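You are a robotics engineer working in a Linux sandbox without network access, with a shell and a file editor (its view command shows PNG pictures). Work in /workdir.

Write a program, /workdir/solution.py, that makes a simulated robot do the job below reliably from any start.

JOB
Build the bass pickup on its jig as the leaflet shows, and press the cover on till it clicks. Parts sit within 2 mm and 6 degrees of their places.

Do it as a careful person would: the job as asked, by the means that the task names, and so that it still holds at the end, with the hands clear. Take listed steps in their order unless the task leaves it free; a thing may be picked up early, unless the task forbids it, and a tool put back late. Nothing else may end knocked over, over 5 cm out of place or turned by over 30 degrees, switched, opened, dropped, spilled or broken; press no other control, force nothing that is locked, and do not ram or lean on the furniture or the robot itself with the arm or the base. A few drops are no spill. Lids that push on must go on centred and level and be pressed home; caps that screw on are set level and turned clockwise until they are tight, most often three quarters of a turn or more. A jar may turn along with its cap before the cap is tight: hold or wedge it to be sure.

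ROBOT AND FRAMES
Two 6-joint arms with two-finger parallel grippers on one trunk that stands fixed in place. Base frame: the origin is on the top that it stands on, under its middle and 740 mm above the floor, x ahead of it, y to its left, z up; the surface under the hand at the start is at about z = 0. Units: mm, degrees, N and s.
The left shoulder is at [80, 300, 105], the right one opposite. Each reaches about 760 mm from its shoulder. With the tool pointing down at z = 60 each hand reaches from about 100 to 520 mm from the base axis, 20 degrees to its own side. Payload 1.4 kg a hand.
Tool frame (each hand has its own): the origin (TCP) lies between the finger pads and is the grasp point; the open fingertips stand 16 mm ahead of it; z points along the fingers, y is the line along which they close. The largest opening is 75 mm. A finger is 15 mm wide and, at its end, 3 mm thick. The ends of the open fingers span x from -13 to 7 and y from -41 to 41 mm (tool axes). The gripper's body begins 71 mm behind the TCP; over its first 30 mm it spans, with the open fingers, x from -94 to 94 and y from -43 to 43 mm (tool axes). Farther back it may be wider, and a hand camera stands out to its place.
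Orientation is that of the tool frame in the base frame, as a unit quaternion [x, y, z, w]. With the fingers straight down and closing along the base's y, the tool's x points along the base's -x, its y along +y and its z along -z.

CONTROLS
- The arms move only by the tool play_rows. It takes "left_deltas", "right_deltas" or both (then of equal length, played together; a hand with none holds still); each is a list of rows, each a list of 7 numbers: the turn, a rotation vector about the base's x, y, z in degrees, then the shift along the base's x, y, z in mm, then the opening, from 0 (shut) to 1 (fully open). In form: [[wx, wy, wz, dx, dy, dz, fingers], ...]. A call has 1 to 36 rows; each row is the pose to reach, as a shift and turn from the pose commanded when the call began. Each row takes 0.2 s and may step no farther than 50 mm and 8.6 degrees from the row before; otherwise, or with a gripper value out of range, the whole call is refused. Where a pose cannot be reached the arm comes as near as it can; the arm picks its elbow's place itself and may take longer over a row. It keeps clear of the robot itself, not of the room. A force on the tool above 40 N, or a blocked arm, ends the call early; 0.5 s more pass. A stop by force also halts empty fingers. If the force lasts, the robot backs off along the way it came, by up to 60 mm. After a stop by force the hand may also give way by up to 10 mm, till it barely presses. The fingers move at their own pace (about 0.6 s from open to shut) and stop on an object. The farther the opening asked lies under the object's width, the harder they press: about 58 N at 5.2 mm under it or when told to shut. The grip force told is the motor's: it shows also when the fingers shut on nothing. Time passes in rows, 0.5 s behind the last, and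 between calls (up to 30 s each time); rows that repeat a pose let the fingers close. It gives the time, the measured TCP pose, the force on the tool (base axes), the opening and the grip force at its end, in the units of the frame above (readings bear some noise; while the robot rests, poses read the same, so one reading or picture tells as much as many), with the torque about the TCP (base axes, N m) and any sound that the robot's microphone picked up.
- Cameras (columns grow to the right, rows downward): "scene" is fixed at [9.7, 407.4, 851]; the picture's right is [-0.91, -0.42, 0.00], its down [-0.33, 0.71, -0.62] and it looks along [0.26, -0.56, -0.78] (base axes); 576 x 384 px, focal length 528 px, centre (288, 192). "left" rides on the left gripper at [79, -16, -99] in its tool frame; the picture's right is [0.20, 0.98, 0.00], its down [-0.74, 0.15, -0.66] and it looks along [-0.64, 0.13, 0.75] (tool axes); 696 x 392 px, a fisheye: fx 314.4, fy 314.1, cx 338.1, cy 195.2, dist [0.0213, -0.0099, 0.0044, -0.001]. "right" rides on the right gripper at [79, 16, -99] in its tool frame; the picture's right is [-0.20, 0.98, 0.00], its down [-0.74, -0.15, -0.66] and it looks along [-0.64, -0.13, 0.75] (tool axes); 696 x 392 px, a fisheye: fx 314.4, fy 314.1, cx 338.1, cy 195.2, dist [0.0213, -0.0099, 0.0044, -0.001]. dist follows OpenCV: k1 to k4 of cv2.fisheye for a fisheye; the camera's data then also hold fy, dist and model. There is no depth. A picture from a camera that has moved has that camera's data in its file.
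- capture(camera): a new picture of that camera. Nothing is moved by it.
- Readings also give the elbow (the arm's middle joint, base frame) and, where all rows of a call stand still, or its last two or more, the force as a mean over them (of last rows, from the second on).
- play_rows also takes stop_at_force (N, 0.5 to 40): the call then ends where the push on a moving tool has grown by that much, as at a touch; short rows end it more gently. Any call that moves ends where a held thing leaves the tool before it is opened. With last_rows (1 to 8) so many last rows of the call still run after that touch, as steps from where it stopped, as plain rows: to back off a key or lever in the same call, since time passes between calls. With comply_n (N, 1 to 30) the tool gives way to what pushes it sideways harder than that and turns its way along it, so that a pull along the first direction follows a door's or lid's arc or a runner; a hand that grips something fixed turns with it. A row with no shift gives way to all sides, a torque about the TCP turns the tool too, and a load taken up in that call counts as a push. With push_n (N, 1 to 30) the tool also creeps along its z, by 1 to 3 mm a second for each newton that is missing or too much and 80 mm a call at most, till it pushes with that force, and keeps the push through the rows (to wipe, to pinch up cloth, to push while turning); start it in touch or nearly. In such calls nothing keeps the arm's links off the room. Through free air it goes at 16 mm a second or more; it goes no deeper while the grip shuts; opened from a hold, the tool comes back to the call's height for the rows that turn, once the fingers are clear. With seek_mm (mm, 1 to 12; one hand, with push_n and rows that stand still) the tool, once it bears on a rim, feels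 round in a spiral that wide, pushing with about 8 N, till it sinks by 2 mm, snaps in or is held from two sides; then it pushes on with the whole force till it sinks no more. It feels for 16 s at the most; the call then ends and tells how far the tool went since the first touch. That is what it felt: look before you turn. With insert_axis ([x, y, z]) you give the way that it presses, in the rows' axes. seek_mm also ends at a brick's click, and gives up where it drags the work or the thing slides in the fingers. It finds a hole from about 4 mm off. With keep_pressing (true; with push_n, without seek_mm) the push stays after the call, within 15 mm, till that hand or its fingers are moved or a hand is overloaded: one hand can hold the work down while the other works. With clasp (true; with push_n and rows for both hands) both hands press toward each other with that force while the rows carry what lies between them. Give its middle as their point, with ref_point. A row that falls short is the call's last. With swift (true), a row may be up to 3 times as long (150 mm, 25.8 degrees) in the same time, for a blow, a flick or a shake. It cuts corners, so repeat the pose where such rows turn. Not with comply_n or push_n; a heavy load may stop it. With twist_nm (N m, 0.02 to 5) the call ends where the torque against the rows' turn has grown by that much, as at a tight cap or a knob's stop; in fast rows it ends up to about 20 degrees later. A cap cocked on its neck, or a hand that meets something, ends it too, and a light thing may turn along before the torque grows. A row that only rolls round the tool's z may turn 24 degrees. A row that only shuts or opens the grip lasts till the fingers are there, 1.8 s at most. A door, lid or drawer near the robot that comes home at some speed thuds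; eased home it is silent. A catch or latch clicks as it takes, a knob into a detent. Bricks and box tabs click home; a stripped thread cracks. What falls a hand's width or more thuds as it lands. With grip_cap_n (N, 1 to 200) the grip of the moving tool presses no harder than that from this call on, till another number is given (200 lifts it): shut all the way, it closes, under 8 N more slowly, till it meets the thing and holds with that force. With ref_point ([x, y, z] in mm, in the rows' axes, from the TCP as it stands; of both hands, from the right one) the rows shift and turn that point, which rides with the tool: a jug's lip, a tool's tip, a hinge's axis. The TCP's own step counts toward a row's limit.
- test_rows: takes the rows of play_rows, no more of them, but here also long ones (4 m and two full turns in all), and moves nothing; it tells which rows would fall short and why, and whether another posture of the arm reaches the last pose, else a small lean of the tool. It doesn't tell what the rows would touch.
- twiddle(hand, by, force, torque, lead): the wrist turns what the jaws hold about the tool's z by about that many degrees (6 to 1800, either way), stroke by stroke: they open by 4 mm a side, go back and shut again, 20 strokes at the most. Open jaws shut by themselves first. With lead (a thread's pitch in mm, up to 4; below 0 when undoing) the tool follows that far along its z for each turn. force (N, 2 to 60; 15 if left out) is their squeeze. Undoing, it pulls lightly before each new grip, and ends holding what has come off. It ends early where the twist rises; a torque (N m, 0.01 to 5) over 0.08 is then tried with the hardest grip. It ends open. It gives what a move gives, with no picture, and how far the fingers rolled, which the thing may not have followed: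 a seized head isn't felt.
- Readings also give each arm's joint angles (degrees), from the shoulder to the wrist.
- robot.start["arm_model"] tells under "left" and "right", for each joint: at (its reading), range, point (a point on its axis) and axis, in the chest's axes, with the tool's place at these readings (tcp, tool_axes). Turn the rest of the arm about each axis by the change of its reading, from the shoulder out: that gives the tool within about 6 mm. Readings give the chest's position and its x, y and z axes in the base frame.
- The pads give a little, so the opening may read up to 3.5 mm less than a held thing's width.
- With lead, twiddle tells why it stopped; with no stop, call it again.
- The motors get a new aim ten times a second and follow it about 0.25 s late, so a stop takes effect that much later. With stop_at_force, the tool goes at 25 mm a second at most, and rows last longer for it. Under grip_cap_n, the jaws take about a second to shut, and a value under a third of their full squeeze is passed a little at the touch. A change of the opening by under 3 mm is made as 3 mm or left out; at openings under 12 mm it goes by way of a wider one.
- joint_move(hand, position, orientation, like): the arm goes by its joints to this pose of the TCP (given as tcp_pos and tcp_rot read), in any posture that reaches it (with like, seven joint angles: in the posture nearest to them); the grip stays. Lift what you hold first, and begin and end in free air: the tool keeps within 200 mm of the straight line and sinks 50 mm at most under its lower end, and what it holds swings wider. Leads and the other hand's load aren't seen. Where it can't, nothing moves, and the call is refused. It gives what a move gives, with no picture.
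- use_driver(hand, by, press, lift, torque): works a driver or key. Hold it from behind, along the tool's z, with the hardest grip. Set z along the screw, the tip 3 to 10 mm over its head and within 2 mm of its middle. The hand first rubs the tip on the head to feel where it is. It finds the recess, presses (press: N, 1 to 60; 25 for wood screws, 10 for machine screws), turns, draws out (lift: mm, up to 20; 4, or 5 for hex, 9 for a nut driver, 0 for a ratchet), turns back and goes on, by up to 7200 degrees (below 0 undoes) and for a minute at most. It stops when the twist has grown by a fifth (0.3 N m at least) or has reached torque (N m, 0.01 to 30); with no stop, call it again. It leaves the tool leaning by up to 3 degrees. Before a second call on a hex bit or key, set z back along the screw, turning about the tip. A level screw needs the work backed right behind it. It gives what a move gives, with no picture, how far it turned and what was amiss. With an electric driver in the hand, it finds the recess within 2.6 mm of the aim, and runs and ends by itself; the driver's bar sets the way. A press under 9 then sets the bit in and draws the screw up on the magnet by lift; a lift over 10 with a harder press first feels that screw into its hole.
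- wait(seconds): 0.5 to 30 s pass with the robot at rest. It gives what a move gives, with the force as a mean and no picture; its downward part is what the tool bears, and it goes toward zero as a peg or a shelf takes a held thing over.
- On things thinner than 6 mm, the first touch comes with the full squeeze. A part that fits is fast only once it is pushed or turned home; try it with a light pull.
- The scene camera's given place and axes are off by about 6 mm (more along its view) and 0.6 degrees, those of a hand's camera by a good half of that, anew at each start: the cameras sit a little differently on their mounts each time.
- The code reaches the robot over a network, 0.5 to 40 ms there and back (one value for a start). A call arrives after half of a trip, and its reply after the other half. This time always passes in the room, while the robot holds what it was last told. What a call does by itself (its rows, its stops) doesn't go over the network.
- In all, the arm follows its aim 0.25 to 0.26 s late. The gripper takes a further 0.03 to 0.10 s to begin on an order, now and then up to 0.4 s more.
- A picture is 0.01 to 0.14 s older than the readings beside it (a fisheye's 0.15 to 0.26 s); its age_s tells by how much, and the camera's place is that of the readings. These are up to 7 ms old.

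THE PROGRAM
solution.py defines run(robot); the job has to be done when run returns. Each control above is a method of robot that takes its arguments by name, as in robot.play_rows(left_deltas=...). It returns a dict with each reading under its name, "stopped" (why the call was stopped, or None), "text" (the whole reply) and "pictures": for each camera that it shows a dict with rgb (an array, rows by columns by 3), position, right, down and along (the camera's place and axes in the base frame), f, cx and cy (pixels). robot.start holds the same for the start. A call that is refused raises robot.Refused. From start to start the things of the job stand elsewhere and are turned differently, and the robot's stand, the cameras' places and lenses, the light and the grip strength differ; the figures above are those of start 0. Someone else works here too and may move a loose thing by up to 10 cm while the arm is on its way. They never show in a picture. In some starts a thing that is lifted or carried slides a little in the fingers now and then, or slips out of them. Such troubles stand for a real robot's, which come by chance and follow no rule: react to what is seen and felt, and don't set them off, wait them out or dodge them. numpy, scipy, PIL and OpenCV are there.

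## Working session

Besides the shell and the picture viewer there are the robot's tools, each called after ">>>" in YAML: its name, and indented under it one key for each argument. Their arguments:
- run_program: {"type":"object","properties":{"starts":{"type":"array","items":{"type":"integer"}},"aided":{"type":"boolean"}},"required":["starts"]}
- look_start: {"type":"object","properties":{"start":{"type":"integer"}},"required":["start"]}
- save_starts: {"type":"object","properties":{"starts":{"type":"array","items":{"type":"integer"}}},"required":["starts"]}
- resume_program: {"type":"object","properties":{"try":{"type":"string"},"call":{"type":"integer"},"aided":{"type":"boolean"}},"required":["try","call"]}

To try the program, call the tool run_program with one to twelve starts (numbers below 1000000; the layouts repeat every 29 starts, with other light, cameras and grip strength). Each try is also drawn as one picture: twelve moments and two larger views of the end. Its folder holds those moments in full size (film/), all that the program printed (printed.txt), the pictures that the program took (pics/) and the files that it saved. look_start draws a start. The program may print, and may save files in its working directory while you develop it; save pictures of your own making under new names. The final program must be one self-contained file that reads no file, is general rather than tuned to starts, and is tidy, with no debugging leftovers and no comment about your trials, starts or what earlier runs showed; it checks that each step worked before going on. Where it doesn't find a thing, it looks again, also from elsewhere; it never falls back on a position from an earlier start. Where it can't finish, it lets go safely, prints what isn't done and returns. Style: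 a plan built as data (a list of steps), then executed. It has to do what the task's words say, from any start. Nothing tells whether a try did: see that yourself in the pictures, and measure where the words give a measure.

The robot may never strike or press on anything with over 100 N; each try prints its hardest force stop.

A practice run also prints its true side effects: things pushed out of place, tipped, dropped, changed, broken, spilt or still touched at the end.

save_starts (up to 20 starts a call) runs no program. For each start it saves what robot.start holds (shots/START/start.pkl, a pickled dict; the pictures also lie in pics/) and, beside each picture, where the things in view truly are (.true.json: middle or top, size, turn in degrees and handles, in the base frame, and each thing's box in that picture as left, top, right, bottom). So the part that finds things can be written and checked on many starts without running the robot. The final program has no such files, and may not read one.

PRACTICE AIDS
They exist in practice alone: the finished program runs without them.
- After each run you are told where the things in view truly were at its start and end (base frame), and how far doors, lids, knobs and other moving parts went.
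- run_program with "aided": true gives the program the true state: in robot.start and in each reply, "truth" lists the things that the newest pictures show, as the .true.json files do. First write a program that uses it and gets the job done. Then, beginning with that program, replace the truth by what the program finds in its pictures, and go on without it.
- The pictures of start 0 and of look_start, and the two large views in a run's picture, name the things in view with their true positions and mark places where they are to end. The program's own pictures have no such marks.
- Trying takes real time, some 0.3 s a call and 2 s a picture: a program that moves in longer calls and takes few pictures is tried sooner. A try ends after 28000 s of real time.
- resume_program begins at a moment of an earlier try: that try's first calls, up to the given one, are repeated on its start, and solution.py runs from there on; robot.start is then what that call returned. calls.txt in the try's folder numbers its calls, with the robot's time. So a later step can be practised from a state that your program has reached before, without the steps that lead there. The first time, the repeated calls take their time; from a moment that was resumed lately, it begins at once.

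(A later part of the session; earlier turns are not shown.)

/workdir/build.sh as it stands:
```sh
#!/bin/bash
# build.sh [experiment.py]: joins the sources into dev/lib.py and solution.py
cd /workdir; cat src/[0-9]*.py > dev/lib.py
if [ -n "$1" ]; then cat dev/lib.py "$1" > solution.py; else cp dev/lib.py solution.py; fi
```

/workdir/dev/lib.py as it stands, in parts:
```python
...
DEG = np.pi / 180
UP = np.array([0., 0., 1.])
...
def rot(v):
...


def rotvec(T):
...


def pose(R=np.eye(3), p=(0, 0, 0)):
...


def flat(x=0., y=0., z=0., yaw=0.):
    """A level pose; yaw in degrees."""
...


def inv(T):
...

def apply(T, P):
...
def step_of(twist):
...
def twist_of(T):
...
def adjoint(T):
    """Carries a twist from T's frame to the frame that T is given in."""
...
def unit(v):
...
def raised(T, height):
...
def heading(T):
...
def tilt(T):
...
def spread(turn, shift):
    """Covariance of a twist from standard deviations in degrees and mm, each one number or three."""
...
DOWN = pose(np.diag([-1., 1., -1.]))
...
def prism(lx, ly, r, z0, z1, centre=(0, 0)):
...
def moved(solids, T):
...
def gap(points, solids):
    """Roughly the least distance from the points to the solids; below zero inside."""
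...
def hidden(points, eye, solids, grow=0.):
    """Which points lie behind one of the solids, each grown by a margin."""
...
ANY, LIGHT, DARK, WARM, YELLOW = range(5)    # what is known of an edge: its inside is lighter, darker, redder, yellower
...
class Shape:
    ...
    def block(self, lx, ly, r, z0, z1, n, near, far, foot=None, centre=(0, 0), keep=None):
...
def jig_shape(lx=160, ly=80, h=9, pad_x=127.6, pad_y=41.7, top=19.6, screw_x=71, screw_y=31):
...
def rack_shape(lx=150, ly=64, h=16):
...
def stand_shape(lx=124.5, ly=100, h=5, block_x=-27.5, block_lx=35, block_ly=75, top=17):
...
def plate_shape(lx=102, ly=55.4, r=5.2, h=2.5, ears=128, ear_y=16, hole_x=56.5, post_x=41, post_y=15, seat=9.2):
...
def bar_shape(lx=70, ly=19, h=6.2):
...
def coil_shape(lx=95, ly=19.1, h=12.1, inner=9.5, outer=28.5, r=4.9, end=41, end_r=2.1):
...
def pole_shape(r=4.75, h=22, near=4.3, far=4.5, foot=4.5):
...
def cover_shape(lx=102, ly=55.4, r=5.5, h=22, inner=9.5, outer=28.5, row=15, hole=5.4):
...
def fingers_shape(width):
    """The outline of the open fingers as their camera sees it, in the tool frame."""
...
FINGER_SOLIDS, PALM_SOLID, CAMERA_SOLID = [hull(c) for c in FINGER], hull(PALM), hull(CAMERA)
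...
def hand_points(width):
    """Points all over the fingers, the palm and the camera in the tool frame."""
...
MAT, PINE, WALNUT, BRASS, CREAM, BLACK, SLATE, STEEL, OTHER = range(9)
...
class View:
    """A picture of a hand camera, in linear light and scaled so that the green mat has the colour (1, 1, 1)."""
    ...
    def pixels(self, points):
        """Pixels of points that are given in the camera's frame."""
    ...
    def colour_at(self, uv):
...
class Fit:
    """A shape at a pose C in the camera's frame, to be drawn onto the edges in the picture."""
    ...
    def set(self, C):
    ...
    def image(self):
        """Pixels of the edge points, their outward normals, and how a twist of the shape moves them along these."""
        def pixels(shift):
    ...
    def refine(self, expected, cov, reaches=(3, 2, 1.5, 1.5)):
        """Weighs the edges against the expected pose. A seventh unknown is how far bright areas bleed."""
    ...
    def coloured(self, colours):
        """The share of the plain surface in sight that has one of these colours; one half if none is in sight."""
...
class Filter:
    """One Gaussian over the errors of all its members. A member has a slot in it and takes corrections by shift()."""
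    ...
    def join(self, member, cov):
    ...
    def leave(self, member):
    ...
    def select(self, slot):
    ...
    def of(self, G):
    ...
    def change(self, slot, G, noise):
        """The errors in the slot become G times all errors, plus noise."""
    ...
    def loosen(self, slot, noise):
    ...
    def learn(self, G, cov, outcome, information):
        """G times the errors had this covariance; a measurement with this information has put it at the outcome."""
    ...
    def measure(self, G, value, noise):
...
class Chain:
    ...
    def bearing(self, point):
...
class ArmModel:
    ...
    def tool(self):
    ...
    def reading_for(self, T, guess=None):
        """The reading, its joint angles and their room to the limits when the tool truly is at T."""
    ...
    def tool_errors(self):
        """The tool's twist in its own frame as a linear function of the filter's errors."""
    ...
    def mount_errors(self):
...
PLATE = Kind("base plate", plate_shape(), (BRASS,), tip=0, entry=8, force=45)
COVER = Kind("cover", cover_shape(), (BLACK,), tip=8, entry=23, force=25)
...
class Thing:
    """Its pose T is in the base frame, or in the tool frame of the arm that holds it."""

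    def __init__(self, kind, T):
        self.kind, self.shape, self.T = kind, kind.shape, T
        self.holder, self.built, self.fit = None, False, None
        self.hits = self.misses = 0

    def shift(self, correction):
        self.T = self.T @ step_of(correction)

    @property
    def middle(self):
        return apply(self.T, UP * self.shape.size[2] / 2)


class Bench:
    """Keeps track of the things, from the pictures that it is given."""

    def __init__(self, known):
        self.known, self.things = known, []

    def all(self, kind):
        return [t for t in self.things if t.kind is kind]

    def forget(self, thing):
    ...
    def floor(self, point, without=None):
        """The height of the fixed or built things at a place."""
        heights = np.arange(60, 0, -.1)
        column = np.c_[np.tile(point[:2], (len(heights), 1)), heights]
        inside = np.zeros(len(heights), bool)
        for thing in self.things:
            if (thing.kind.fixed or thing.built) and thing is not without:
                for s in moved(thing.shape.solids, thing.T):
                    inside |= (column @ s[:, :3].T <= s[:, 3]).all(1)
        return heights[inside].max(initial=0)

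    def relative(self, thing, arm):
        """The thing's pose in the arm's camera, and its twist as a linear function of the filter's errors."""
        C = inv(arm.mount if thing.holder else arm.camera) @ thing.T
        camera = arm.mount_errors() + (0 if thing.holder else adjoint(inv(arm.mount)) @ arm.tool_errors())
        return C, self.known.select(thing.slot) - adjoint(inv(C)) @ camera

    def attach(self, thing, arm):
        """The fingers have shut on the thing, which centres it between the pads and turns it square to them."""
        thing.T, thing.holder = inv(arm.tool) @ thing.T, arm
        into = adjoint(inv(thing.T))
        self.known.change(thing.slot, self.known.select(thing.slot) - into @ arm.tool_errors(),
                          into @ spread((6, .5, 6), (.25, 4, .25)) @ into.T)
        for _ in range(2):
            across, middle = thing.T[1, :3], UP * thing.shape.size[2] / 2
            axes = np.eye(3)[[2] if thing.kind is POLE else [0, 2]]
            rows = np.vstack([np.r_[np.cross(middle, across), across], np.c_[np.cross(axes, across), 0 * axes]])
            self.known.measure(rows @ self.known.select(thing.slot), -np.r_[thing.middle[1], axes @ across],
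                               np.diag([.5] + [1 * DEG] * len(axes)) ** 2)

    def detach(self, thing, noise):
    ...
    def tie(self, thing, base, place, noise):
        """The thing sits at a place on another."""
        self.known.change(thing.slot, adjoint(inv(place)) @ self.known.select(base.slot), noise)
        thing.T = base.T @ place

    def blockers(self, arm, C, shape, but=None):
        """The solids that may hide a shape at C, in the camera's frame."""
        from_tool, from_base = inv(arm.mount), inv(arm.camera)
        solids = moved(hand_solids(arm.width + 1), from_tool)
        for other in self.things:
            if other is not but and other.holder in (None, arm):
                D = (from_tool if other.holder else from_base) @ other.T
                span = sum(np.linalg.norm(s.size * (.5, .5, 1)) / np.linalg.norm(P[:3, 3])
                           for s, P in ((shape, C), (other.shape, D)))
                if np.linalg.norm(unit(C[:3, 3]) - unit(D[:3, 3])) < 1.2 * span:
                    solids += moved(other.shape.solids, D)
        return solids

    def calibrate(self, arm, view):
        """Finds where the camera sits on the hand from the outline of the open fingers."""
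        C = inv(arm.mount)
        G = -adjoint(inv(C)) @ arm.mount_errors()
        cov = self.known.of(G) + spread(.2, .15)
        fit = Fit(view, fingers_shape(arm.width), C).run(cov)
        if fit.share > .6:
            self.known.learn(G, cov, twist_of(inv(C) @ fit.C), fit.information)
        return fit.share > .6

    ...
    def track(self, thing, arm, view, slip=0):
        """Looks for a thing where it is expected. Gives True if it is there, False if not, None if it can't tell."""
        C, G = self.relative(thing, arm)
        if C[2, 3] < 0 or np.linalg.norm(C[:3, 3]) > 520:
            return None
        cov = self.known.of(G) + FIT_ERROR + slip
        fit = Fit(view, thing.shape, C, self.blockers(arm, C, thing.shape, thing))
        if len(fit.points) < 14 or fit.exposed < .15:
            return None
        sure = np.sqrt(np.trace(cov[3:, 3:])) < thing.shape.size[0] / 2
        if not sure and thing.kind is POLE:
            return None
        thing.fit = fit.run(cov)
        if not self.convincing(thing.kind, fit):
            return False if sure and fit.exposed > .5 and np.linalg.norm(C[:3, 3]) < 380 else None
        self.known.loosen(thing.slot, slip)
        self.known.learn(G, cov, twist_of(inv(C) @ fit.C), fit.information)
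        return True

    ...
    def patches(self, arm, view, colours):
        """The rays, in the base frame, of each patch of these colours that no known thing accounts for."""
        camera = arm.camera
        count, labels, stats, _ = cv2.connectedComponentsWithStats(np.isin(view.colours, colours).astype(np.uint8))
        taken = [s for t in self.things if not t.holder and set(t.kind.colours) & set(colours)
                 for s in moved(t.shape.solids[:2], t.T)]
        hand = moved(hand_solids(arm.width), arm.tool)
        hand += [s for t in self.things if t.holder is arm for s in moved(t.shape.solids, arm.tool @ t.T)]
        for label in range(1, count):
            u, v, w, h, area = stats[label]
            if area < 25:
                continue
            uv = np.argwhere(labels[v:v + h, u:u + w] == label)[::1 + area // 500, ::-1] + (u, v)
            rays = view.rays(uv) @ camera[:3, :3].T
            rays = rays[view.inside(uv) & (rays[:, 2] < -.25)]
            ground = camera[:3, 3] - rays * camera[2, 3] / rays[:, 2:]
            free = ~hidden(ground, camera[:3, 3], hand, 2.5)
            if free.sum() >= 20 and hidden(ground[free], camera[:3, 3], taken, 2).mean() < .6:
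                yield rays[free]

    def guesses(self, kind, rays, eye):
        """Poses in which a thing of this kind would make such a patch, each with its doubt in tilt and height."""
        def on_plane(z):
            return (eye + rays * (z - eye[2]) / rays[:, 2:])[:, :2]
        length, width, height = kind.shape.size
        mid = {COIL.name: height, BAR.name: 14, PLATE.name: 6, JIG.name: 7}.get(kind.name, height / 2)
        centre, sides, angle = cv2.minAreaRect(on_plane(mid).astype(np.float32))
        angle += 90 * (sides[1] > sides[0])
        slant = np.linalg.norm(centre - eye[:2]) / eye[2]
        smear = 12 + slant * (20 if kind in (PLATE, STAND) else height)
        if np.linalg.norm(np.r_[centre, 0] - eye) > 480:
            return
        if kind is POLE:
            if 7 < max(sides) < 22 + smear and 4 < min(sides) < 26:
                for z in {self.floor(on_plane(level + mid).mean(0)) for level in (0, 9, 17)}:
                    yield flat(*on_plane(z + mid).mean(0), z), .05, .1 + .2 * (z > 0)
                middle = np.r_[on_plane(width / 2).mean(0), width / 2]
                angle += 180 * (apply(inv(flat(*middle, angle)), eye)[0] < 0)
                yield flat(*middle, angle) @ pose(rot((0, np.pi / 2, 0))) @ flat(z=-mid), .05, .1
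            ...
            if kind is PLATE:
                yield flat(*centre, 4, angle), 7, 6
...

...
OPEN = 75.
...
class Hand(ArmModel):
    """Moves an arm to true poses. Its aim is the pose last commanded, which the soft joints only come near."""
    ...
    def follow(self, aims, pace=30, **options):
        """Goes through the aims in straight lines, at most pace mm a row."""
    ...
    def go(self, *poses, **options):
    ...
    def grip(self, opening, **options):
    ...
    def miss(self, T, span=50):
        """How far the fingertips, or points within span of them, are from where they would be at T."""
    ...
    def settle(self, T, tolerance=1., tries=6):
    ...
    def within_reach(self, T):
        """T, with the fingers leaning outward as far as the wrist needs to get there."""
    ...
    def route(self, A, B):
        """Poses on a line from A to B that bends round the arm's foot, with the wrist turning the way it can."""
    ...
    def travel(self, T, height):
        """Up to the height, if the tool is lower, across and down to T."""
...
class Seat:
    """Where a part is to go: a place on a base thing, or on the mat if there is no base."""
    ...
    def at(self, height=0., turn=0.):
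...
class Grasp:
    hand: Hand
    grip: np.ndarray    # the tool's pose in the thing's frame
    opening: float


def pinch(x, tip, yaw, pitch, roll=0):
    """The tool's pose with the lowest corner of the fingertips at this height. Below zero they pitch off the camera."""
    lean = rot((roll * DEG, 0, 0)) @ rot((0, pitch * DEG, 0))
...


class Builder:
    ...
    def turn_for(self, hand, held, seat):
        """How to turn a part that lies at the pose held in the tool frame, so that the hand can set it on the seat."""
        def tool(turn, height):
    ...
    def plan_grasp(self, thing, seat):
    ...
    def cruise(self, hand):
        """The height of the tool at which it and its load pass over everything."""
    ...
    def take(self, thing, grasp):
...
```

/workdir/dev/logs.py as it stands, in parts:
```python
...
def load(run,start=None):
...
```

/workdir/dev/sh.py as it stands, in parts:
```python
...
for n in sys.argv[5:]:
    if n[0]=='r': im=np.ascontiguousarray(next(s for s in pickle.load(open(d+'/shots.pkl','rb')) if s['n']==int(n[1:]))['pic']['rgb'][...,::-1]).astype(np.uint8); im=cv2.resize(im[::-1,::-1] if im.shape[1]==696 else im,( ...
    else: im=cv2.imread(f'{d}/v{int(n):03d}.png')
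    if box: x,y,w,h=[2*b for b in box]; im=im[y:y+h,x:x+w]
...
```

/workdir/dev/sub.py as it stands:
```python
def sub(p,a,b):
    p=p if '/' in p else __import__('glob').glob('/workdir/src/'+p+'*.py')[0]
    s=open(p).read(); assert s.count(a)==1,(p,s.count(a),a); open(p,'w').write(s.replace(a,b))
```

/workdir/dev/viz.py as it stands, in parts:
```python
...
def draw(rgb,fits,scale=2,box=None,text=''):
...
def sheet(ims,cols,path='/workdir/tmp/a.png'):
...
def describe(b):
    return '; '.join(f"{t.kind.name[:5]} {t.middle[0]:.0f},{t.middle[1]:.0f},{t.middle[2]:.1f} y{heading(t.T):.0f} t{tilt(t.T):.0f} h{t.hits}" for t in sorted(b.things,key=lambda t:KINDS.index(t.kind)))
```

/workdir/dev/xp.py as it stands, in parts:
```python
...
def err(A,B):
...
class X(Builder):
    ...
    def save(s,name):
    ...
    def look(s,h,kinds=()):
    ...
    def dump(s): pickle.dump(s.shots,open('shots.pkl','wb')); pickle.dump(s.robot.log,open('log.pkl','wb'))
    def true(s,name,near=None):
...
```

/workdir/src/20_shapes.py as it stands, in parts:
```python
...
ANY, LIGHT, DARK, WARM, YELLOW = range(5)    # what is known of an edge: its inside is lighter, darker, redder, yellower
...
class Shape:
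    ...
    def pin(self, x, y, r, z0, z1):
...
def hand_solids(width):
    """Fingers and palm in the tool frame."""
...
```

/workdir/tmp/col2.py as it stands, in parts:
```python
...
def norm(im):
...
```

```bash
cd /workdir; python3 - <<'E'
import sys; sys.path.insert(0,'dev')
from sub import sub
sub('20','lx=160, ly=80, h=9, pad_x=127.6, pad_y=41.7, top=19.6,','lx=159.2, ly=79.1, h=8.6, pad_x=127.1, pad_y=40.9, top=19.3,')
sub('20','s.pin(i * 56.5, 0, 1.9, top, 25)','s.pin(i * 56.5, 0, 1.9, top, 26)')
sub('20','lx=150, ly=64, h=16','lx=149.7, ly=63.6, h=16')
sub('20','lx=124.5, ly=100, h=5, block_x=-27.5, block_lx=35, block_ly=75, top=17','lx=124.5, ly=99.5, h=4.9, block_x=-27.5, block_lx=35.4, block_ly=75.5, top=16.9')
sub('20','lx=102, ly=55.4, r=5.2, h=2.5, ears=128, ear_y=16, hole_x=56.5, post_x=41,','lx=101.8, ly=55.5, r=5.3, h=2.3, ears=127.9, ear_y=15.8, hole_x=56.5, post_x=40.9,')
sub('20','lx=70, ly=19, h=6.2','lx=69.8, ly=18.7, h=6')
sub('20','lx=95, ly=19.1, h=12.1, inner=9.5, outer=28.5, r=4.9,','lx=94.9, ly=19, h=12, inner=9.5, outer=28.5, r=4.95,')
sub('20','r=4.75, h=22, near=4.3, far=4.5, foot=4.5','r=4.75, h=22.1, rim=4.05, foot=4.5')
sub('20','((near, h, LIGHT, 1, .7), (far, h, ANY, -1, 1),','((rim, h, LIGHT, 1, .7), (rim, h, ANY, -1, 1),')
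sub('20','lx=102, ly=55.4, r=5.5, h=22,','lx=101.9, ly=55.4, r=5.4, h=21.7,')
E
./build.sh; cat > solution.py <<'E'
import sys; sys.path.insert(0,'/workdir/dev')
from xp import *
def run(robot):
  x=X(robot,load='/workdir/runs/011_start32/c547.pkl'); B=x.bench; L,R=x.hands
  try:
    def view(h,r,az): return h.within_reach(flat(*h.chain.foot[:2],0,az)@flat(r,0,125)@DOWN)
    def park(h): h.opening=OPEN; h.travel(view(h,170,0),110)
    h=R; thing=next(t for t in B.things if t.holder); plate=B.all(PLATE)[0]
    for i in range(6): h.follow([raised(h.aim,-3)],pace=1.3)
    h.grip(15); B.forget(thing); h.go(h.within_reach(raised(h.tool,25)),pace=8); park(h)
    seat=Seat(COVER,plate,flat(z=2.3)); thing=B.all(COVER)[0]; g=x.plan_grasp(thing,seat); h=g.hand
    x.take(thing,g); print('==',h.side,'w',h.width,thing.seen,round(thing.fit.share,2),err(inv(g.grip),thing.T),rotvec(g.grip@DOWN)/DEG)
    turn=x.turn_for(h,thing.T,seat)
    goal=lambda z,dx=0,dy=0: seat.at(0,turn)@flat(dx,dy,z)@inv(thing.T)
    now=lambda: err(seat.at(0,turn),h.tool@thing.T)
    e=23; h.travel(h.within_reach(goal(e+10)),x.cruise(h)); x.look(h); h.go(goal(e+4),pace=6); h.settle(goal(e+3)); x.look(h); x.save(f'c{x.n}')
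    for dx,dy in [(2,0),(0,2),(0,-1.5),(0,0)]:
        h.go(goal(e+1,dx,dy),pace=4); h.settle(goal(e-1,dx,dy),.6); x.look(h); h.settle(goal(e-1,dx,dy),.45,5)
        out=[now()[:3]]; s=f'{thing.fit.share:.2f}'
        for i in range(14):
            h.follow([raised(h.aim,-3.5)],pace=1.3); out.append(now()[:3])
            if 'lick' in h.reply['text']: print(h.reply['text'])
            if (h.read-h.aim)[2,3]>9: break
        print('OFF',dx,dy,s,' '.join('%.1f,%.1f,%.1f '%tuple(o) for o in out),h.force[2],now()[3:])
    x.look(h); h.follow([raised(h.aim,4)]); h.grip(thing.shape.size[1]+8); B.detach(thing,spread(.5,(.4,.4,1))); thing.built=True
    h.go(h.within_reach(raised(h.tool,30)),pace=8); x.look(h)
    print('placed',thing.seen,round(thing.fit.share,2),err(seat.at(0,turn),thing.T),x.true('pickup cover')); x.save(f'c{x.n}')
    h.grip(0); P=seat.at(21.7,turn)@pinch(0,0,heading(inv(seat.at(0,turn))@h.tool@DOWN),0)
    h.go(raised(P,8),pace=6); h.settle(raised(P,6)); x.look(h)
    for i in range(16):
        h.follow([raised(h.aim,-4)],pace=2); print(i,err(P,h.tool),h.force,h.reply['stopped'],{k:v for k,v in h.reply.items() if 'sound' in k})
        if 'lick' in h.reply['text']: print(h.reply['text']); break
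        if h.reply['stopped']: break
    h.go(raised(P,40),pace=8); h.grip(OPEN); x.look(h)
    print('pressed',thing.seen,round(thing.fit.share,2),err(seat.at(0,turn),thing.T),x.true('pickup cover'))
  finally: x.dump()
E
```

```text
(no output)
```

>>> resume_program:
  try: "runs/011_start32"
  call: 547
  aided: true

```text
start 32: the program ran to its end; ended at 734 s after 128 calls; force stops 0; side effects: none; picture: runs/012_start32/film.png
truly, at the start (base frame, mm): brass base plate middle [215.0, 24.0, 9.0], turned 99.0 degrees; alnico bar middle [358.0, 235.0, 18.0], turned -90.0 degrees; wound coil middle [164.0, -171.0, 6.0], turned 55.0 degrees; wound coil middle [382.0, -147.0, 6.0], turned 113.0 degrees; pole piece middle [428.0, -49.0, 11.0], turned -61.0 degrees; pole piece middle [469.0, -196.0, 11.0], turned -49.0 degrees; pole piece middle [360.0, 155.0, 11.0], turned 42.0 degrees; pole piece middle [514.0, -95.0, 11.0], turned 54.0 degrees; pole piece middle [401.0, 22.0, 11.0], turned -26.0 degrees; pole piece middle [440.0, -109.0, 11.0], turned -63.0 degrees; pickup cover middle [459.0, 111.0, 11.0], turned 70.0 degrees; knurled post nut middle [398.0, -285.0, 5.0], turned 90.0 degrees; knurled post nut middle [458.0, -285.0, 5.0], turned 90.0 degrees; bridge bar middle [438.0, -345.0, 5.0], turned -90.0 degrees; brass saddle middle [318.0, -285.0, 8.0], turned -79.0 degrees; brass saddle middle [318.0, -345.0, 8.0], turned -94.0 degrees
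truly, at the end (base frame, mm): brass base plate middle [328.0, 50.0, 29.0], turned 90.0 degrees; wound coil middle [343.0, 50.0, 35.0], turned 90.0 degrees; wound coil middle [313.0, 50.0, 35.0], turned 90.0 degrees; pole piece middle [428.0, -49.0, 11.0], turned -61.0 degrees; pole piece middle [469.0, -196.0, 11.0], turned -49.0 degrees; pole piece middle [230.0, 141.0, 11.0], turned 121.0 degrees; pole piece middle [313.0, 60.0, 34.0], turned 27.0 degrees; pole piece middle [342.0, 60.0, 34.0], turned -102.0 degrees; pole piece middle [401.0, 22.0, 11.0], turned -26.0 degrees; pole piece middle [107.0, -17.0, 11.0], turned 74.0 degrees; pole piece middle [440.0, -109.0, 11.0], turned -63.0 degrees; pickup cover middle [328.0, 50.0, 33.0], turned 90.0 degrees; brass saddle middle [258.0, -285.0, 8.0], turned -99.0 degrees; brass saddle middle [258.0, -345.0, 8.0], turned -84.0 degrees; brass saddle middle [318.0, -285.0, 8.0], turned -79.0 degrees; brass saddle middle [318.0, -345.0, 8.0], turned -94.0 degrees
== left w 55.1 True 0.86 [ 1.62 -0.28  1.42 -0.12 -0.21  0.12] [  0.   0. 180.]
SAVED c578 at call 578
OFF 2 0 0.75 2.1,-0.5,22.4  3.4,0.7,18.8  3.1,0.3,18.7  2.8,0.3,18.4  3.0,0.4,17.6  3.3,0.4,16.1  5.1 [-0.23  0.56  0.02]
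OFF 0 2 0.75 0.2,1.7,21.9  -1.0,2.4,20.9  0.4,2.4,18.0  -0.2,1.9,17.5  -0.2,1.7,17.2  5.7 [-0.31 -0.35 -0.08]
OFF 0 -1.5 0.74 -0.2,-1.2,23.4  -0.3,-1.3,22.2  -0.3,-1.2,19.4  -0.5,-1.2,15.7  0.5,-0.5,11.2  0.4,-0.5,8.0  0.9,-0.4,3.5  0.8,-0.3,1.7  0.8,-0.4,1.5  0.4,-0.4,1.3  7.0 [ 0.17 -0.29 -0.04]
OFF 0 0 0.72 -0.3,-0.0,21.8  0.3,0.5,20.1  -0.3,-0.0,17.2  -0.3,-0.1,15.2  -0.5,-0.2,10.8  0.2,0.3,6.8  0.1,0.2,4.0  -0.1,-0.0,1.4  -0.1,-0.0,1.2  -0.0,0.1,1.0  6.4 [-0.08  0.09  0.02]
placed True 0.73 [ 0.04 -0.08  1.67  0.56  0.05 -0.19] [([328.0, 50.0, 35.0], 90.0, 0)]
SAVED c652 at call 652
0 [ 0.37  0.4  -3.25 -0.15 -0.21 -0.08] [ 0.2 -0.9  0.3] None {}
1 [ 0.48  0.4  -0.7  -0.23 -0.29  0.03] [ 0.7 -1.6  1.7] None {}
2 [ 0.58  0.47 -0.54 -0.44 -0.4  -0.13] [ 1.1 -2.6  4.1] None {}
3 [ 0.54  0.38 -0.57 -0.64 -0.68 -0.02] [ 3.5 -4.6  7.3] None {}
4 [ 0.35  0.72  0.01 -0.64 -0.6  -0.14] [ 1.6 -1.3  6.8] None {}
5 [ 0.67  0.52 -0.05 -0.92 -0.87 -0.06] [ 2.2 -3.   9.5] None {}
6 [ 0.73  0.51  0.04 -0.92 -0.87 -0.01] [ 3.1 -3.7 10.7] None {}
7 [ 1.28  0.43  0.09 -1.08 -0.87 -0.03] [ 3.4 -4.1 13.4] None {}
8 [ 1.68  0.61  1.22 -1.4  -0.86 -0.15] [ 3.1 -2.8 15. ] None {}
9 [ 1.58  0.5   1.32 -1.52 -1.06 -0.12] [ 3.  -4.1 16.3] None {}
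10 [ 1.72  0.38  1.37 -1.91 -1.46 -0.12] [ 0.8 -1.9 16.5] None {}
11 [ 1.73  0.36  1.89 -1.91 -1.46 -0.13] [ 1.2 -3.9 20.4] None {}
12 [ 1.79  0.31  1.93 -1.99 -1.54 -0.13] [ 0.2 -3.7 20.3] None {}
13 [ 1.86  0.24  1.98 -2.2  -1.64 -0.15] [-0.2 -3.6 22.6] None {}
14 [ 1.66 -0.12  2.16 -2.76 -1.72 -0.15] [-2.4 -1.6 23.9] None {}
15 [ 1.7  -0.01  2.61 -2.78 -1.58 -0.02] [-1.8 -2.7 25. ] None {}
pressed True 0.82 [ 0.08 -0.01  1.38  0.57  0.08 -0.24] [([328.0, 50.0, 33.0], 90.0, 0)]
```

```bash
cd /workdir; python3 - <<'E'
import pickle
L=pickle.load(open('runs/012_start32/log.pkl','rb'))
print(L[-12][2].keys())
for n,kw,r in L[-13:-11]: print(r['text'][:900]); print()
import re
print({re.sub(r'[-\d.]+','',l)[:60] for n,kw,r in L for l in r['text'].split('\n')})
E
ls runs/012_start32/v*; python3 dev/sh.py 12 2 2.2 150,60,400,300 578 652 r652 675
```

```text
dict_keys(['stopped', 'text', 'time', 'left_tcp_pos', 'left_tcp_rot', 'left_ft_force', 'left_torque', 'left_grip_width', 'left_gripper_force', 'left_joint angles', 'left_elbow', 'right_tcp_pos', 'right_tcp_rot', 'right_ft_force', 'right_torque', 'right_grip_width', 'right_gripper_force', 'right_joint angles', 'right_elbow', "left joints allow a turn about the tool's z of", 'chest position', 'chest axes', 'truth'])
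time: 719.3
left_tcp_pos: [330.9, 60.7, 61.4]
left_tcp_rot: [0.702, 0.712, -0.004, -0.008]
left_ft_force: [3.1, -3.7, 10.7]
left_torque: [-0.04, 0.03, 0.01]
left_grip_width: 0.0
left_gripper_force: 7.7
left_joint angles: [46.0, 28.6, 0.0, 83.2, 69.2, 89.5, -43.1]
left_elbow: [161.9, 195.0, 337.0]
right_tcp_pos: [234.3, -314.9, 125.7]
right_tcp_rot: [0.008, 1.0, -0.021, 0.016]
right_ft_force: [0.7, 0.6, 0.6]
right_torque: [0.01, -0.02, 0.04]
right_grip_width: 75.1
right_gripper_force: 0.1
right_joint angles: [-2.3, -13.5, 0.0, 116.0, 75.5, 92.3, -1.4]
right_elbow: [18.1, -297.9, 361.9]
left joints allow a turn about the tool's z of: [70.0, -170.0]
chest position: [0.1, -0.1, 104.9]
chest axes: [[1.0, 0.0, 0.0001], [0.0, 1.0, 0.0], [-0.0001, 0.0, 1.0]]

time: 720.4
left_tcp_pos: [330.7, 61.1, 61.3]
left_tcp_rot: [0.702, 0.712, -0.003, -0.007]
left_ft_force: [3.4, -4.1, 13.4]
left_torque: [0.02, 0.06, -0.05]
left_grip_width: 0.0
left_gripper_force: 7.8
left_joint angles: [46.1, 28.4, 0.0, 83.5, 68.8, 89.6, -43.1]
left_elbow: [161.1, 194.8, 336.9]
right_tcp_pos: [234.3, -314.9, 125.7]
right_tcp_rot: [0.008, 1.0, -0.021, 0.016]
right_ft_force: [1.6, 0.7, 0.7]
right_torque: [0.01, 0.0, -0.01]
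right_grip_width: 75.1
right_gripper_force: 0.1
right_joint angles: [-2.3, -13.5, 0.0, 116.0, 75.5, 92.3, -1.4]
right_elbow: [18.1, -297.9, 361.9]
left joints allow a turn about the tool's z of: [70.0, -170.0]
chest position: [0.1, -0.1, 104.9]
chest axes: [[1.0, 0.0, 0.0001], [0.0, 1.0, 0.0], [-0.0001, 0.0, 1.0]]

{'left_elbow: [, , ]', 'heard: snap', 'right_tcp_pos: [, , ]', 'right_grip_width: ', 'chest position: [, , ]', 'right_ft_force: [, , ]', 'right_joint angles: [, , , , , , ]', 'left_torque: [, , ]', 'chest axes: [[, , ], [, , ], [, , ]]', "left joints allow a turn about the tool's z of: [, ]", "right joints allow a turn about the tool's z of: [, ]", 'left_joint angles: [, , , , , , ]', 'taken', 'right_tcp_rot: [, , , ]', 'time: ', 'left_gripper_force: ', 'left_grip_width: ', 'right_torque: [, , ]', 'right_gripper_force: ', 'left_tcp_pos: [, , ]', 'right_elbow: [, , ]', 'left_tcp_rot: [, , , ]', 'left_ft_force: [, , ]', 'right_mean force: [, , ]', 'left_mean force: [, , ]'}
runs/012_start32/v558.png
runs/012_start32/v566.png
runs/012_start32/v569.png
runs/012_start32/v571.png
runs/012_start32/v578.png
runs/012_start32/v581.png
runs/012_start32/v599.png
runs/012_start32/v615.png
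runs/012_start32/v637.png
runs/012_start32/v648.png
runs/012_start32/v652.png
runs/012_start32/v656.png
runs/012_start32/v675.png
```

View /workdir/tmp/a.png

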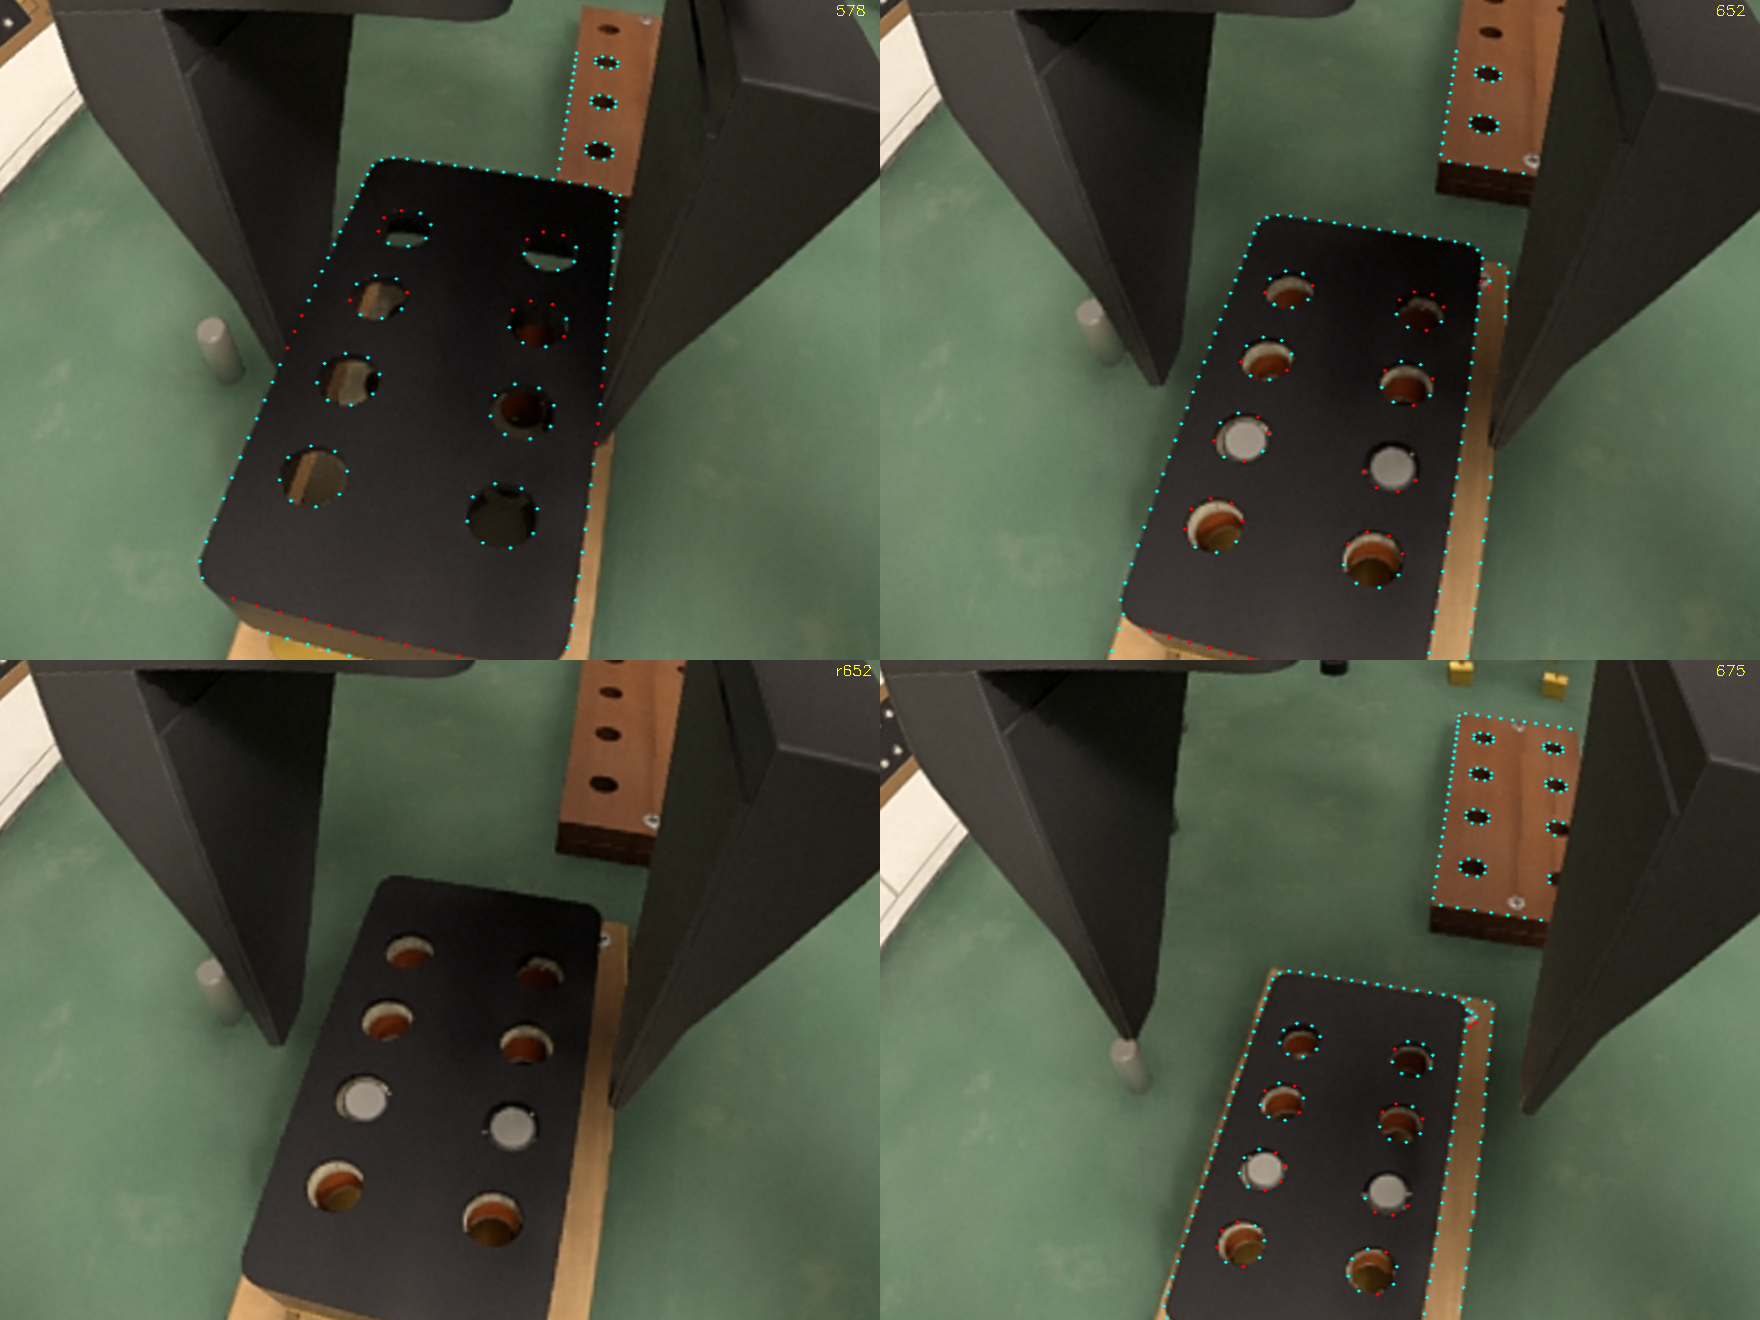

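```bash
cd /workdir; python3 - <<'E'
import pickle
L=pickle.load(open('runs/012_start32/log.pkl','rb'))
for i,(n,kw,r) in enumerate(L):
    if 'heard' in r['text']: print(547+i+1,r.get('heard'),r['left_ft_force'],[l for l in r['text'].split('\n') if 'heard' in l])
E
```

```text
665 snap [3.1, -2.8, 15.0] ['heard: snap']
```

```bash
cd /workdir; cat > tmp/a.py <<'E'
import sys,pickle; sys.path.insert(0,'dev')
from xp import *
S=pickle.load(open('runs/011_start32/shots.pkl','rb')); ims=[]
for s in S:
    if s['n'] in (30,39,73,75):
        v=View(s['pic']); T=next(t[2] for t in s['things'] if t[1]=='base plate'); C=inv(s['camera'])@T
        C=Fit(v,PLATE.shape,C,moved(hand_solids(s['width']+1),inv(s['mount']))).run(spread(.5,1)).C
        g=np.stack(np.meshgrid(np.arange(-66,66,1/6),np.arange(-30,30,1/6),[2.3]),-1)[:,:,0]
        im=cv2.remap(s['pic']['rgb'].astype(np.uint8),v.pixels(apply(C,g)).astype(np.float32),None,cv2.INTER_CUBIC)
        for x in range(-60,61,10): im[:8,(x+66)*6]=255; 
        for x in (-37,-20,20,37): im[::4,(x+66)*6]=(0,255,255)
        for y in (-11.5,0,11.5): im[int((y+30)*6),::4]=(0,255,255)
        ims.append(im)
sheet(ims,2)
E
python3 tmp/a.py; cat dev/logs.py | head -30
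```

```text
import pickle,glob,numpy as np
def load(run,start=None):
    d=glob.glob(f'/workdir/runs/{run:03d}_start{start if start is not None else "*"}')[0]
    return pickle.load(open(d+'/log.pkl','rb'))
def pics(log):
    out=[];last=None
    for n,kw,r,cmd in log:
        if 'left_tcp_pos' in r: last=r
        for c,p in r.get('pictures',{}).items(): out.append((c,p,last,cmd))
    return out
```

View /workdir/tmp/a.png

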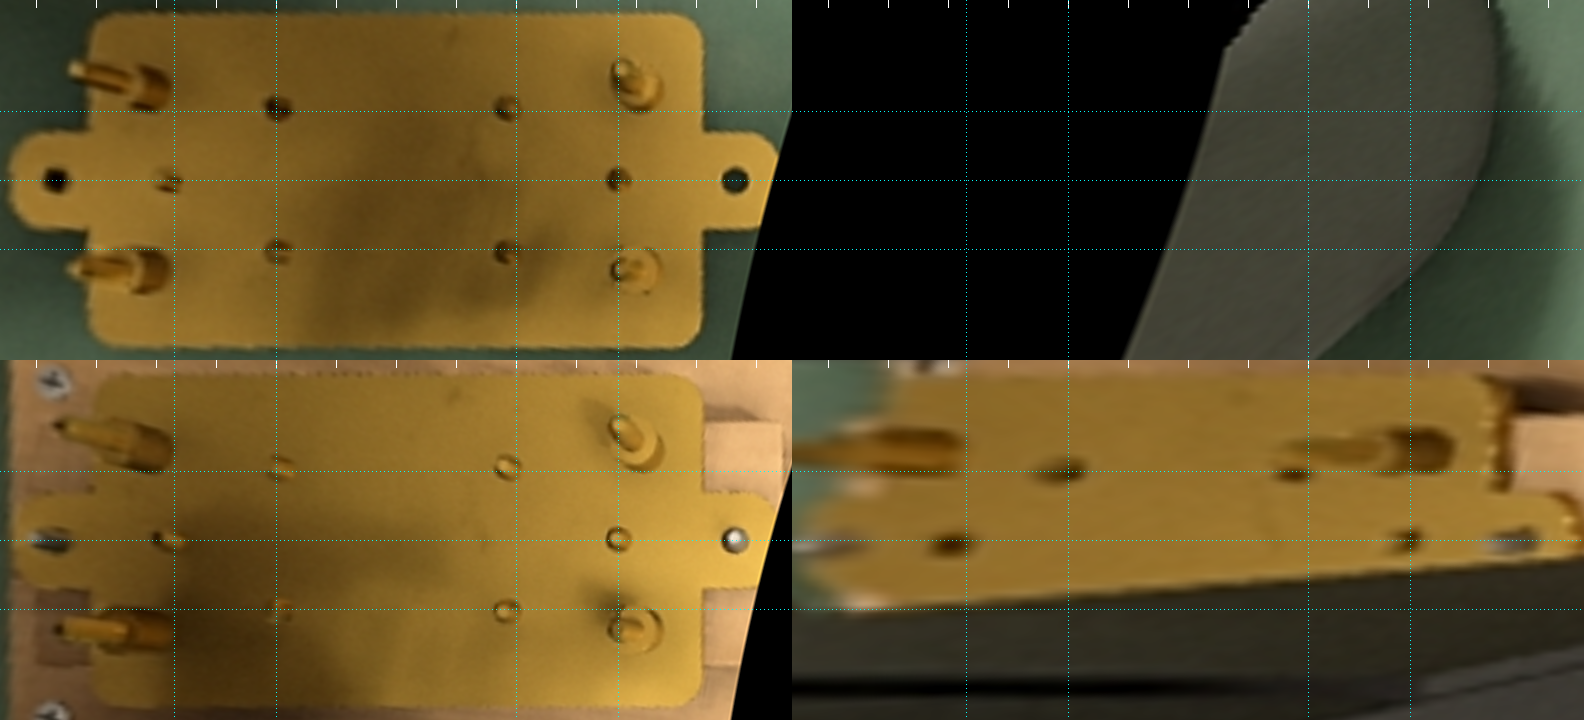

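```bash
cd /workdir; cp -r src tmp/src_old
cat > src/50_bench.py <<'E'


# ---------------------------------------------------------------- the things on the bench

@dataclass(eq=False)
class Kind:
    name: str
    shape: Shape
    colours: tuple
    count: int = 1
    fixed: bool = False
    tip: float = 0      # the height of the fingertips over its foot when it is held
    entry: float = 0    # the height over its seat at which it first meets the work
    rest: float = 0     # the height over its seat down to which the hand can bring it
    force: float = 30   # of the grip, in N


JIG = Kind("jig", jig_shape(), (PINE,), fixed=True)
STAND = Kind("stand", stand_shape(), (WALNUT,), fixed=True)
RACK = Kind("rack", rack_shape(), (WALNUT,), fixed=True)
PLATE = Kind("base plate", plate_shape(), (BRASS,), tip=0, entry=7, force=45)
COVER = Kind("cover", cover_shape(), (BLACK,), tip=8, entry=19, rest=1.5, force=25)
COIL = Kind("coil", coil_shape(), (CREAM,), count=2, tip=2.5, entry=9, force=25)
BAR = Kind("bar", bar_shape(), (SLATE,), tip=1.5, entry=3)
POLE = Kind("pole piece", pole_shape(), (STEEL, CREAM, SLATE), count=8, tip=14, entry=18.2, rest=8)
KINDS = [JIG, STAND, RACK, PLATE, COVER, COIL, BAR, POLE]

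LYING = flat(z=POLE.shape.size[0] / 2) @ pose(rot((0, np.pi / 2, 0))) @ flat(z=-POLE.shape.size[2] / 2)
UPENDED = flat(z=POLE.shape.size[2]) @ DOWN
ROBOT = [prism(104, 104, 52, 0, 60), prism(80, 80, 40, 0, 500),
         *(prism(84, 84, 42, 0, 140, (60, y)) for y in (-300, 300))]
FIT_ERROR = spread(.08, .06)


class Thing:
    """Its pose T is in the base frame, or in the tool frame of the arm that holds it."""

    def __init__(self, kind, T):
        self.kind, self.shape, self.T = kind, kind.shape, T
        self.holder, self.built, self.seen, self.fit = None, False, None, None
        self.hits = self.misses = 0

    def shift(self, correction):
        self.T = self.T @ step_of(correction)

    @property
    def middle(self):
        return apply(self.T, UP * self.shape.size[2] / 2)

    @property
    def points(self):
        return apply(self.T, self.shape.edges[:, :3])

    @property
    def solids(self):
        return moved(self.shape.solids, self.T)

    @property
    def loose(self):
        return not (self.kind.fixed or self.built or self.holder)

    @property
    def lying(self):
        return self.kind is POLE and tilt(self.T) > 45

    def play(self, turn, shift):
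        """The covariance of a twist about the tool's axes between the fingertips if it is held, else about level ones."""
        into = adjoint(inv(self.T) @ pose(p=.75 * TIP if self.holder else self.T[:3, 3]))
        return into @ spread(turn, shift) @ into.T


class Ground:
    """A map of where the bare mat, or a known thing on it, has been seen."""
    CELL, CORNER = 4, np.array([-100, -720])

    def __init__(self):
        self.bare, self.covered = np.zeros((2, 210, 360), np.uint8)
        self.points = np.dstack([np.indices(self.bare.shape).transpose(1, 2, 0) * self.CELL + self.CORNER, self.covered])
        self.depth = np.zeros(self.bare.shape)

    def cells(self, points):
        return np.clip(((points[:, :2] - self.CORNER) / self.CELL).round(), 0, np.subtract(self.bare.shape, 1)).astype(int)

    def note(self, view, camera, things):
        ahead = apply(inv(camera), self.points)
        near = np.linalg.norm(ahead, axis=2) < 2.2 * camera[2, 3]
        uv = view.pixels(ahead[near])
        self.bare[near] |= view.inside(uv) & (view.colour_at(uv) == MAT)
        for thing in things:
            cv2.fillConvexPoly(self.covered, cv2.convexHull(self.cells(thing.points)[:, ::-1].astype(np.int32)), 1)
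        self.depth = cv2.distanceTransform(1 - (self.bare | self.covered), cv2.DIST_L2, 5) * self.CELL

    def height(self, points):
        """How high unknown things may rise at these places: the wider a thing, the higher."""
        return 2 * np.maximum(self.depth[tuple(self.cells(points).T)] - 10, 0)

    def open_places(self, radius):
        return self.points[::2, ::2][cv2.distanceTransform(self.bare, cv2.DIST_L2, 5)[::2, ::2] * self.CELL > radius]


class Bench:
    """Keeps track of the things, from the pictures that it is given."""

    def __init__(self, known):
        self.known, self.things, self.ground = known, [], Ground()

    def all(self, kind):
        return [t for t in self.things if t.kind is kind]

    def held(self, arm):
        return next((t for t in self.things if t.holder is arm), None)

    def forget(self, thing):
        self.known.leave(thing)
        self.things.remove(thing)

    def clearance(self, tool, width, without):
        """The room round a hand with its fingers this far open. Room below the hand counts 3 mm more."""
        tool = raised(tool, 3)
        points, solids = apply(tool, hand_points(width)), moved(hand_solids(width) + [CAMERA_SOLID], tool)
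        room = min((points[:, 2] - self.ground.height(points)).min() + 1, gap(points, ROBOT))
        for thing in self.things:
            near = np.linalg.norm(thing.middle[:2] - tool[:2, 3]) < 170 + thing.shape.size[0] / 2
            if near and not thing.holder and thing is not without:
                room = min(room, gap(points, thing.solids), gap(thing.points, solids))
        return room

    def floor(self, point):
        """The height of the fixed or built things at a place."""
        heights = np.arange(60, 0, -.1)
        column = np.c_[np.tile(point[:2], (len(heights), 1)), heights]
        inside = np.zeros(len(heights), bool)
        for thing in self.things:
            if thing.kind.fixed or thing.built:
                for s in thing.solids:
                    inside |= (column @ s[:, :3].T <= s[:, 3]).all(1)
        return heights[inside].max(initial=0)

    # ---- what handling tells

    def attach(self, thing, arm):
        """The fingers have shut on the thing, which centres it between the pads and turns it square to them."""
        thing.T, thing.holder = inv(arm.tool) @ thing.T, arm
        self.known.change(thing.slot, self.known.select(thing.slot) - adjoint(inv(thing.T)) @ arm.tool_errors(),
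                          thing.play((8, .5, 6), (.25, 4, .25)))
        for _ in range(2):
            across, middle = thing.T[1, :3], UP * thing.shape.size[2] / 2
            axes = np.eye(3)[[2] if thing.kind is POLE else [0, 2]]
            rows = np.vstack([np.r_[np.cross(middle, across), across], np.c_[np.cross(axes, across), 0 * axes]])
            self.known.measure(rows @ self.known.select(thing.slot), -np.r_[thing.middle[1], axes @ across],
                               np.diag([.5] + [1 * DEG] * len(axes)) ** 2)

    def carried_errors(self, thing):
        return self.known.select(thing.slot) + adjoint(inv(thing.T)) @ thing.holder.tool_errors()

    def detach(self, thing):
        self.known.change(thing.slot, self.carried_errors(thing), spread(.7, (.5, .5, 1.2)))
        thing.T, thing.holder = thing.holder.tool @ thing.T, None

    def touch(self, thing, base, higher):
        """The held thing bears on the base, which shows that it is so much higher over it than was thought."""
        self.known.loosen(thing.slot, thing.play((.1, .5, .1), (.7, .05, .7)))
        G = self.carried_errors(thing) - adjoint(inv(thing.holder.tool @ thing.T) @ base.T) @ self.known.select(base.slot)
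        self.known.measure(G[5:], [higher], np.eye(1) * .4 ** 2)

    def tie(self, thing, base, place, noise):
        """The thing sits at a place on another."""
        self.known.change(thing.slot, adjoint(inv(place)) @ self.known.select(base.slot), noise)
        thing.T = base.T @ place

    # ---- following known things

    def relative(self, thing, arm):
        """The thing's pose in the arm's camera, and its twist as a linear function of the filter's errors."""
        C = inv(arm.mount if thing.holder else arm.camera) @ thing.T
        camera = arm.mount_errors() + (0 if thing.holder else adjoint(inv(arm.mount)) @ arm.tool_errors())
        return C, self.known.select(thing.slot) - adjoint(inv(C)) @ camera

    def blockers(self, arm, C, shape, but=None):
        """The solids that may hide a shape at C, in the camera's frame."""
        from_tool, from_base = inv(arm.mount), inv(arm.camera)
        solids = moved(hand_solids(arm.width + 1), from_tool)
        for other in self.things:
            if other is not but and other.holder in (None, arm):
                D = (from_tool if other.holder else from_base) @ other.T
                span = sum(np.linalg.norm(s.size * (.5, .5, 1)) / np.linalg.norm(P[:3, 3])
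                           for s, P in ((shape, C), (other.shape, D)))
                if np.linalg.norm(unit(C[:3, 3]) - unit(D[:3, 3])) < 1.2 * span:
                    solids += moved(other.shape.solids, D)
        return solids

    def calibrate(self, arm, view):
        """Finds where the camera sits on the hand from the outline of the open fingers."""
        C = inv(arm.mount)
        G = -adjoint(inv(C)) @ arm.mount_errors()
        cov = self.known.of(G) + spread(.2, .15)
        fit = Fit(view, fingers_shape(arm.width), C).run(cov)
        if fit.share > .6:
            self.known.learn(G, cov, twist_of(inv(C) @ fit.C), fit.information)
        return fit.share > .6

    def track(self, thing, arm, view):
        """Looks for a thing where it is expected. Gives True if it is there, False if not, None if it can't tell."""
        C, G = self.relative(thing, arm)
        distance, cov = np.linalg.norm(C[:3, 3]), self.known.of(G) + FIT_ERROR
        sure = np.sqrt(np.trace(cov[3:, 3:])) < thing.shape.size[0] / 2
        if C[2, 3] < 0 or distance > (380 if thing.kind is POLE else 500) or thing.kind is POLE and not sure:
            return None
        blockers = self.blockers(arm, C, thing.shape, thing)
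        fit = Fit(view, thing.shape, C, blockers)
        if len(fit.points) < 12 or fit.exposed < (.4 if thing.loose else .15):
            return None
        slip = thing.play((.1, .3, .1), (.15, .05, .15)) * bool(thing.holder)
        fit.run(cov + slip)
        if fit.share < .85 and not thing.kind.fixed and distance < 300:
            far = thing.play((1, 6, 1), (3, .2, 3)) if thing.holder else thing.play((.5, .5, 5), (4, 4, .3))
            other = Fit(view, thing.shape, C, blockers).run(cov + far)
            if other.share > max(fit.share + .15, .7):
                fit, slip = other, far
        thing.fit = fit
        if fit.share < .55 or len(fit.points) < 12 or fit.coloured((MAT,), 0) > .6:
            return False if sure and fit.exposed > .5 and distance < 380 else None
        self.known.loosen(thing.slot, slip)
        self.known.learn(G, cov + slip, twist_of(inv(C) @ fit.C), fit.information)
        return True

    def review(self, arm, view):
        """Updates the things in the picture, and forgets those that aren't there or are listed twice."""
        def order(thing):
            return thing.holder is not arm, KINDS.index(thing.kind), np.linalg.norm(thing.middle - arm.tool[:3, 3])
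        for thing in sorted((t for t in self.things if t.holder in (None, arm)), key=order):
            if thing.built and thing.kind is POLE:
                continue
            thing.seen = self.track(thing, arm, view)
            if thing.seen:
                thing.hits, thing.misses = thing.hits + 1, 0
            thing.misses += thing.seen is False
            if thing.holder or thing.built:
                continue
            gone = thing.seen is False and thing.loose and thing.fit.coloured((MAT,), 0) > .6
            twice = any(t is not thing and t.loose and t.hits >= thing.hits and
                        np.linalg.norm(t.middle - thing.middle) < 7 for t in self.all(thing.kind))
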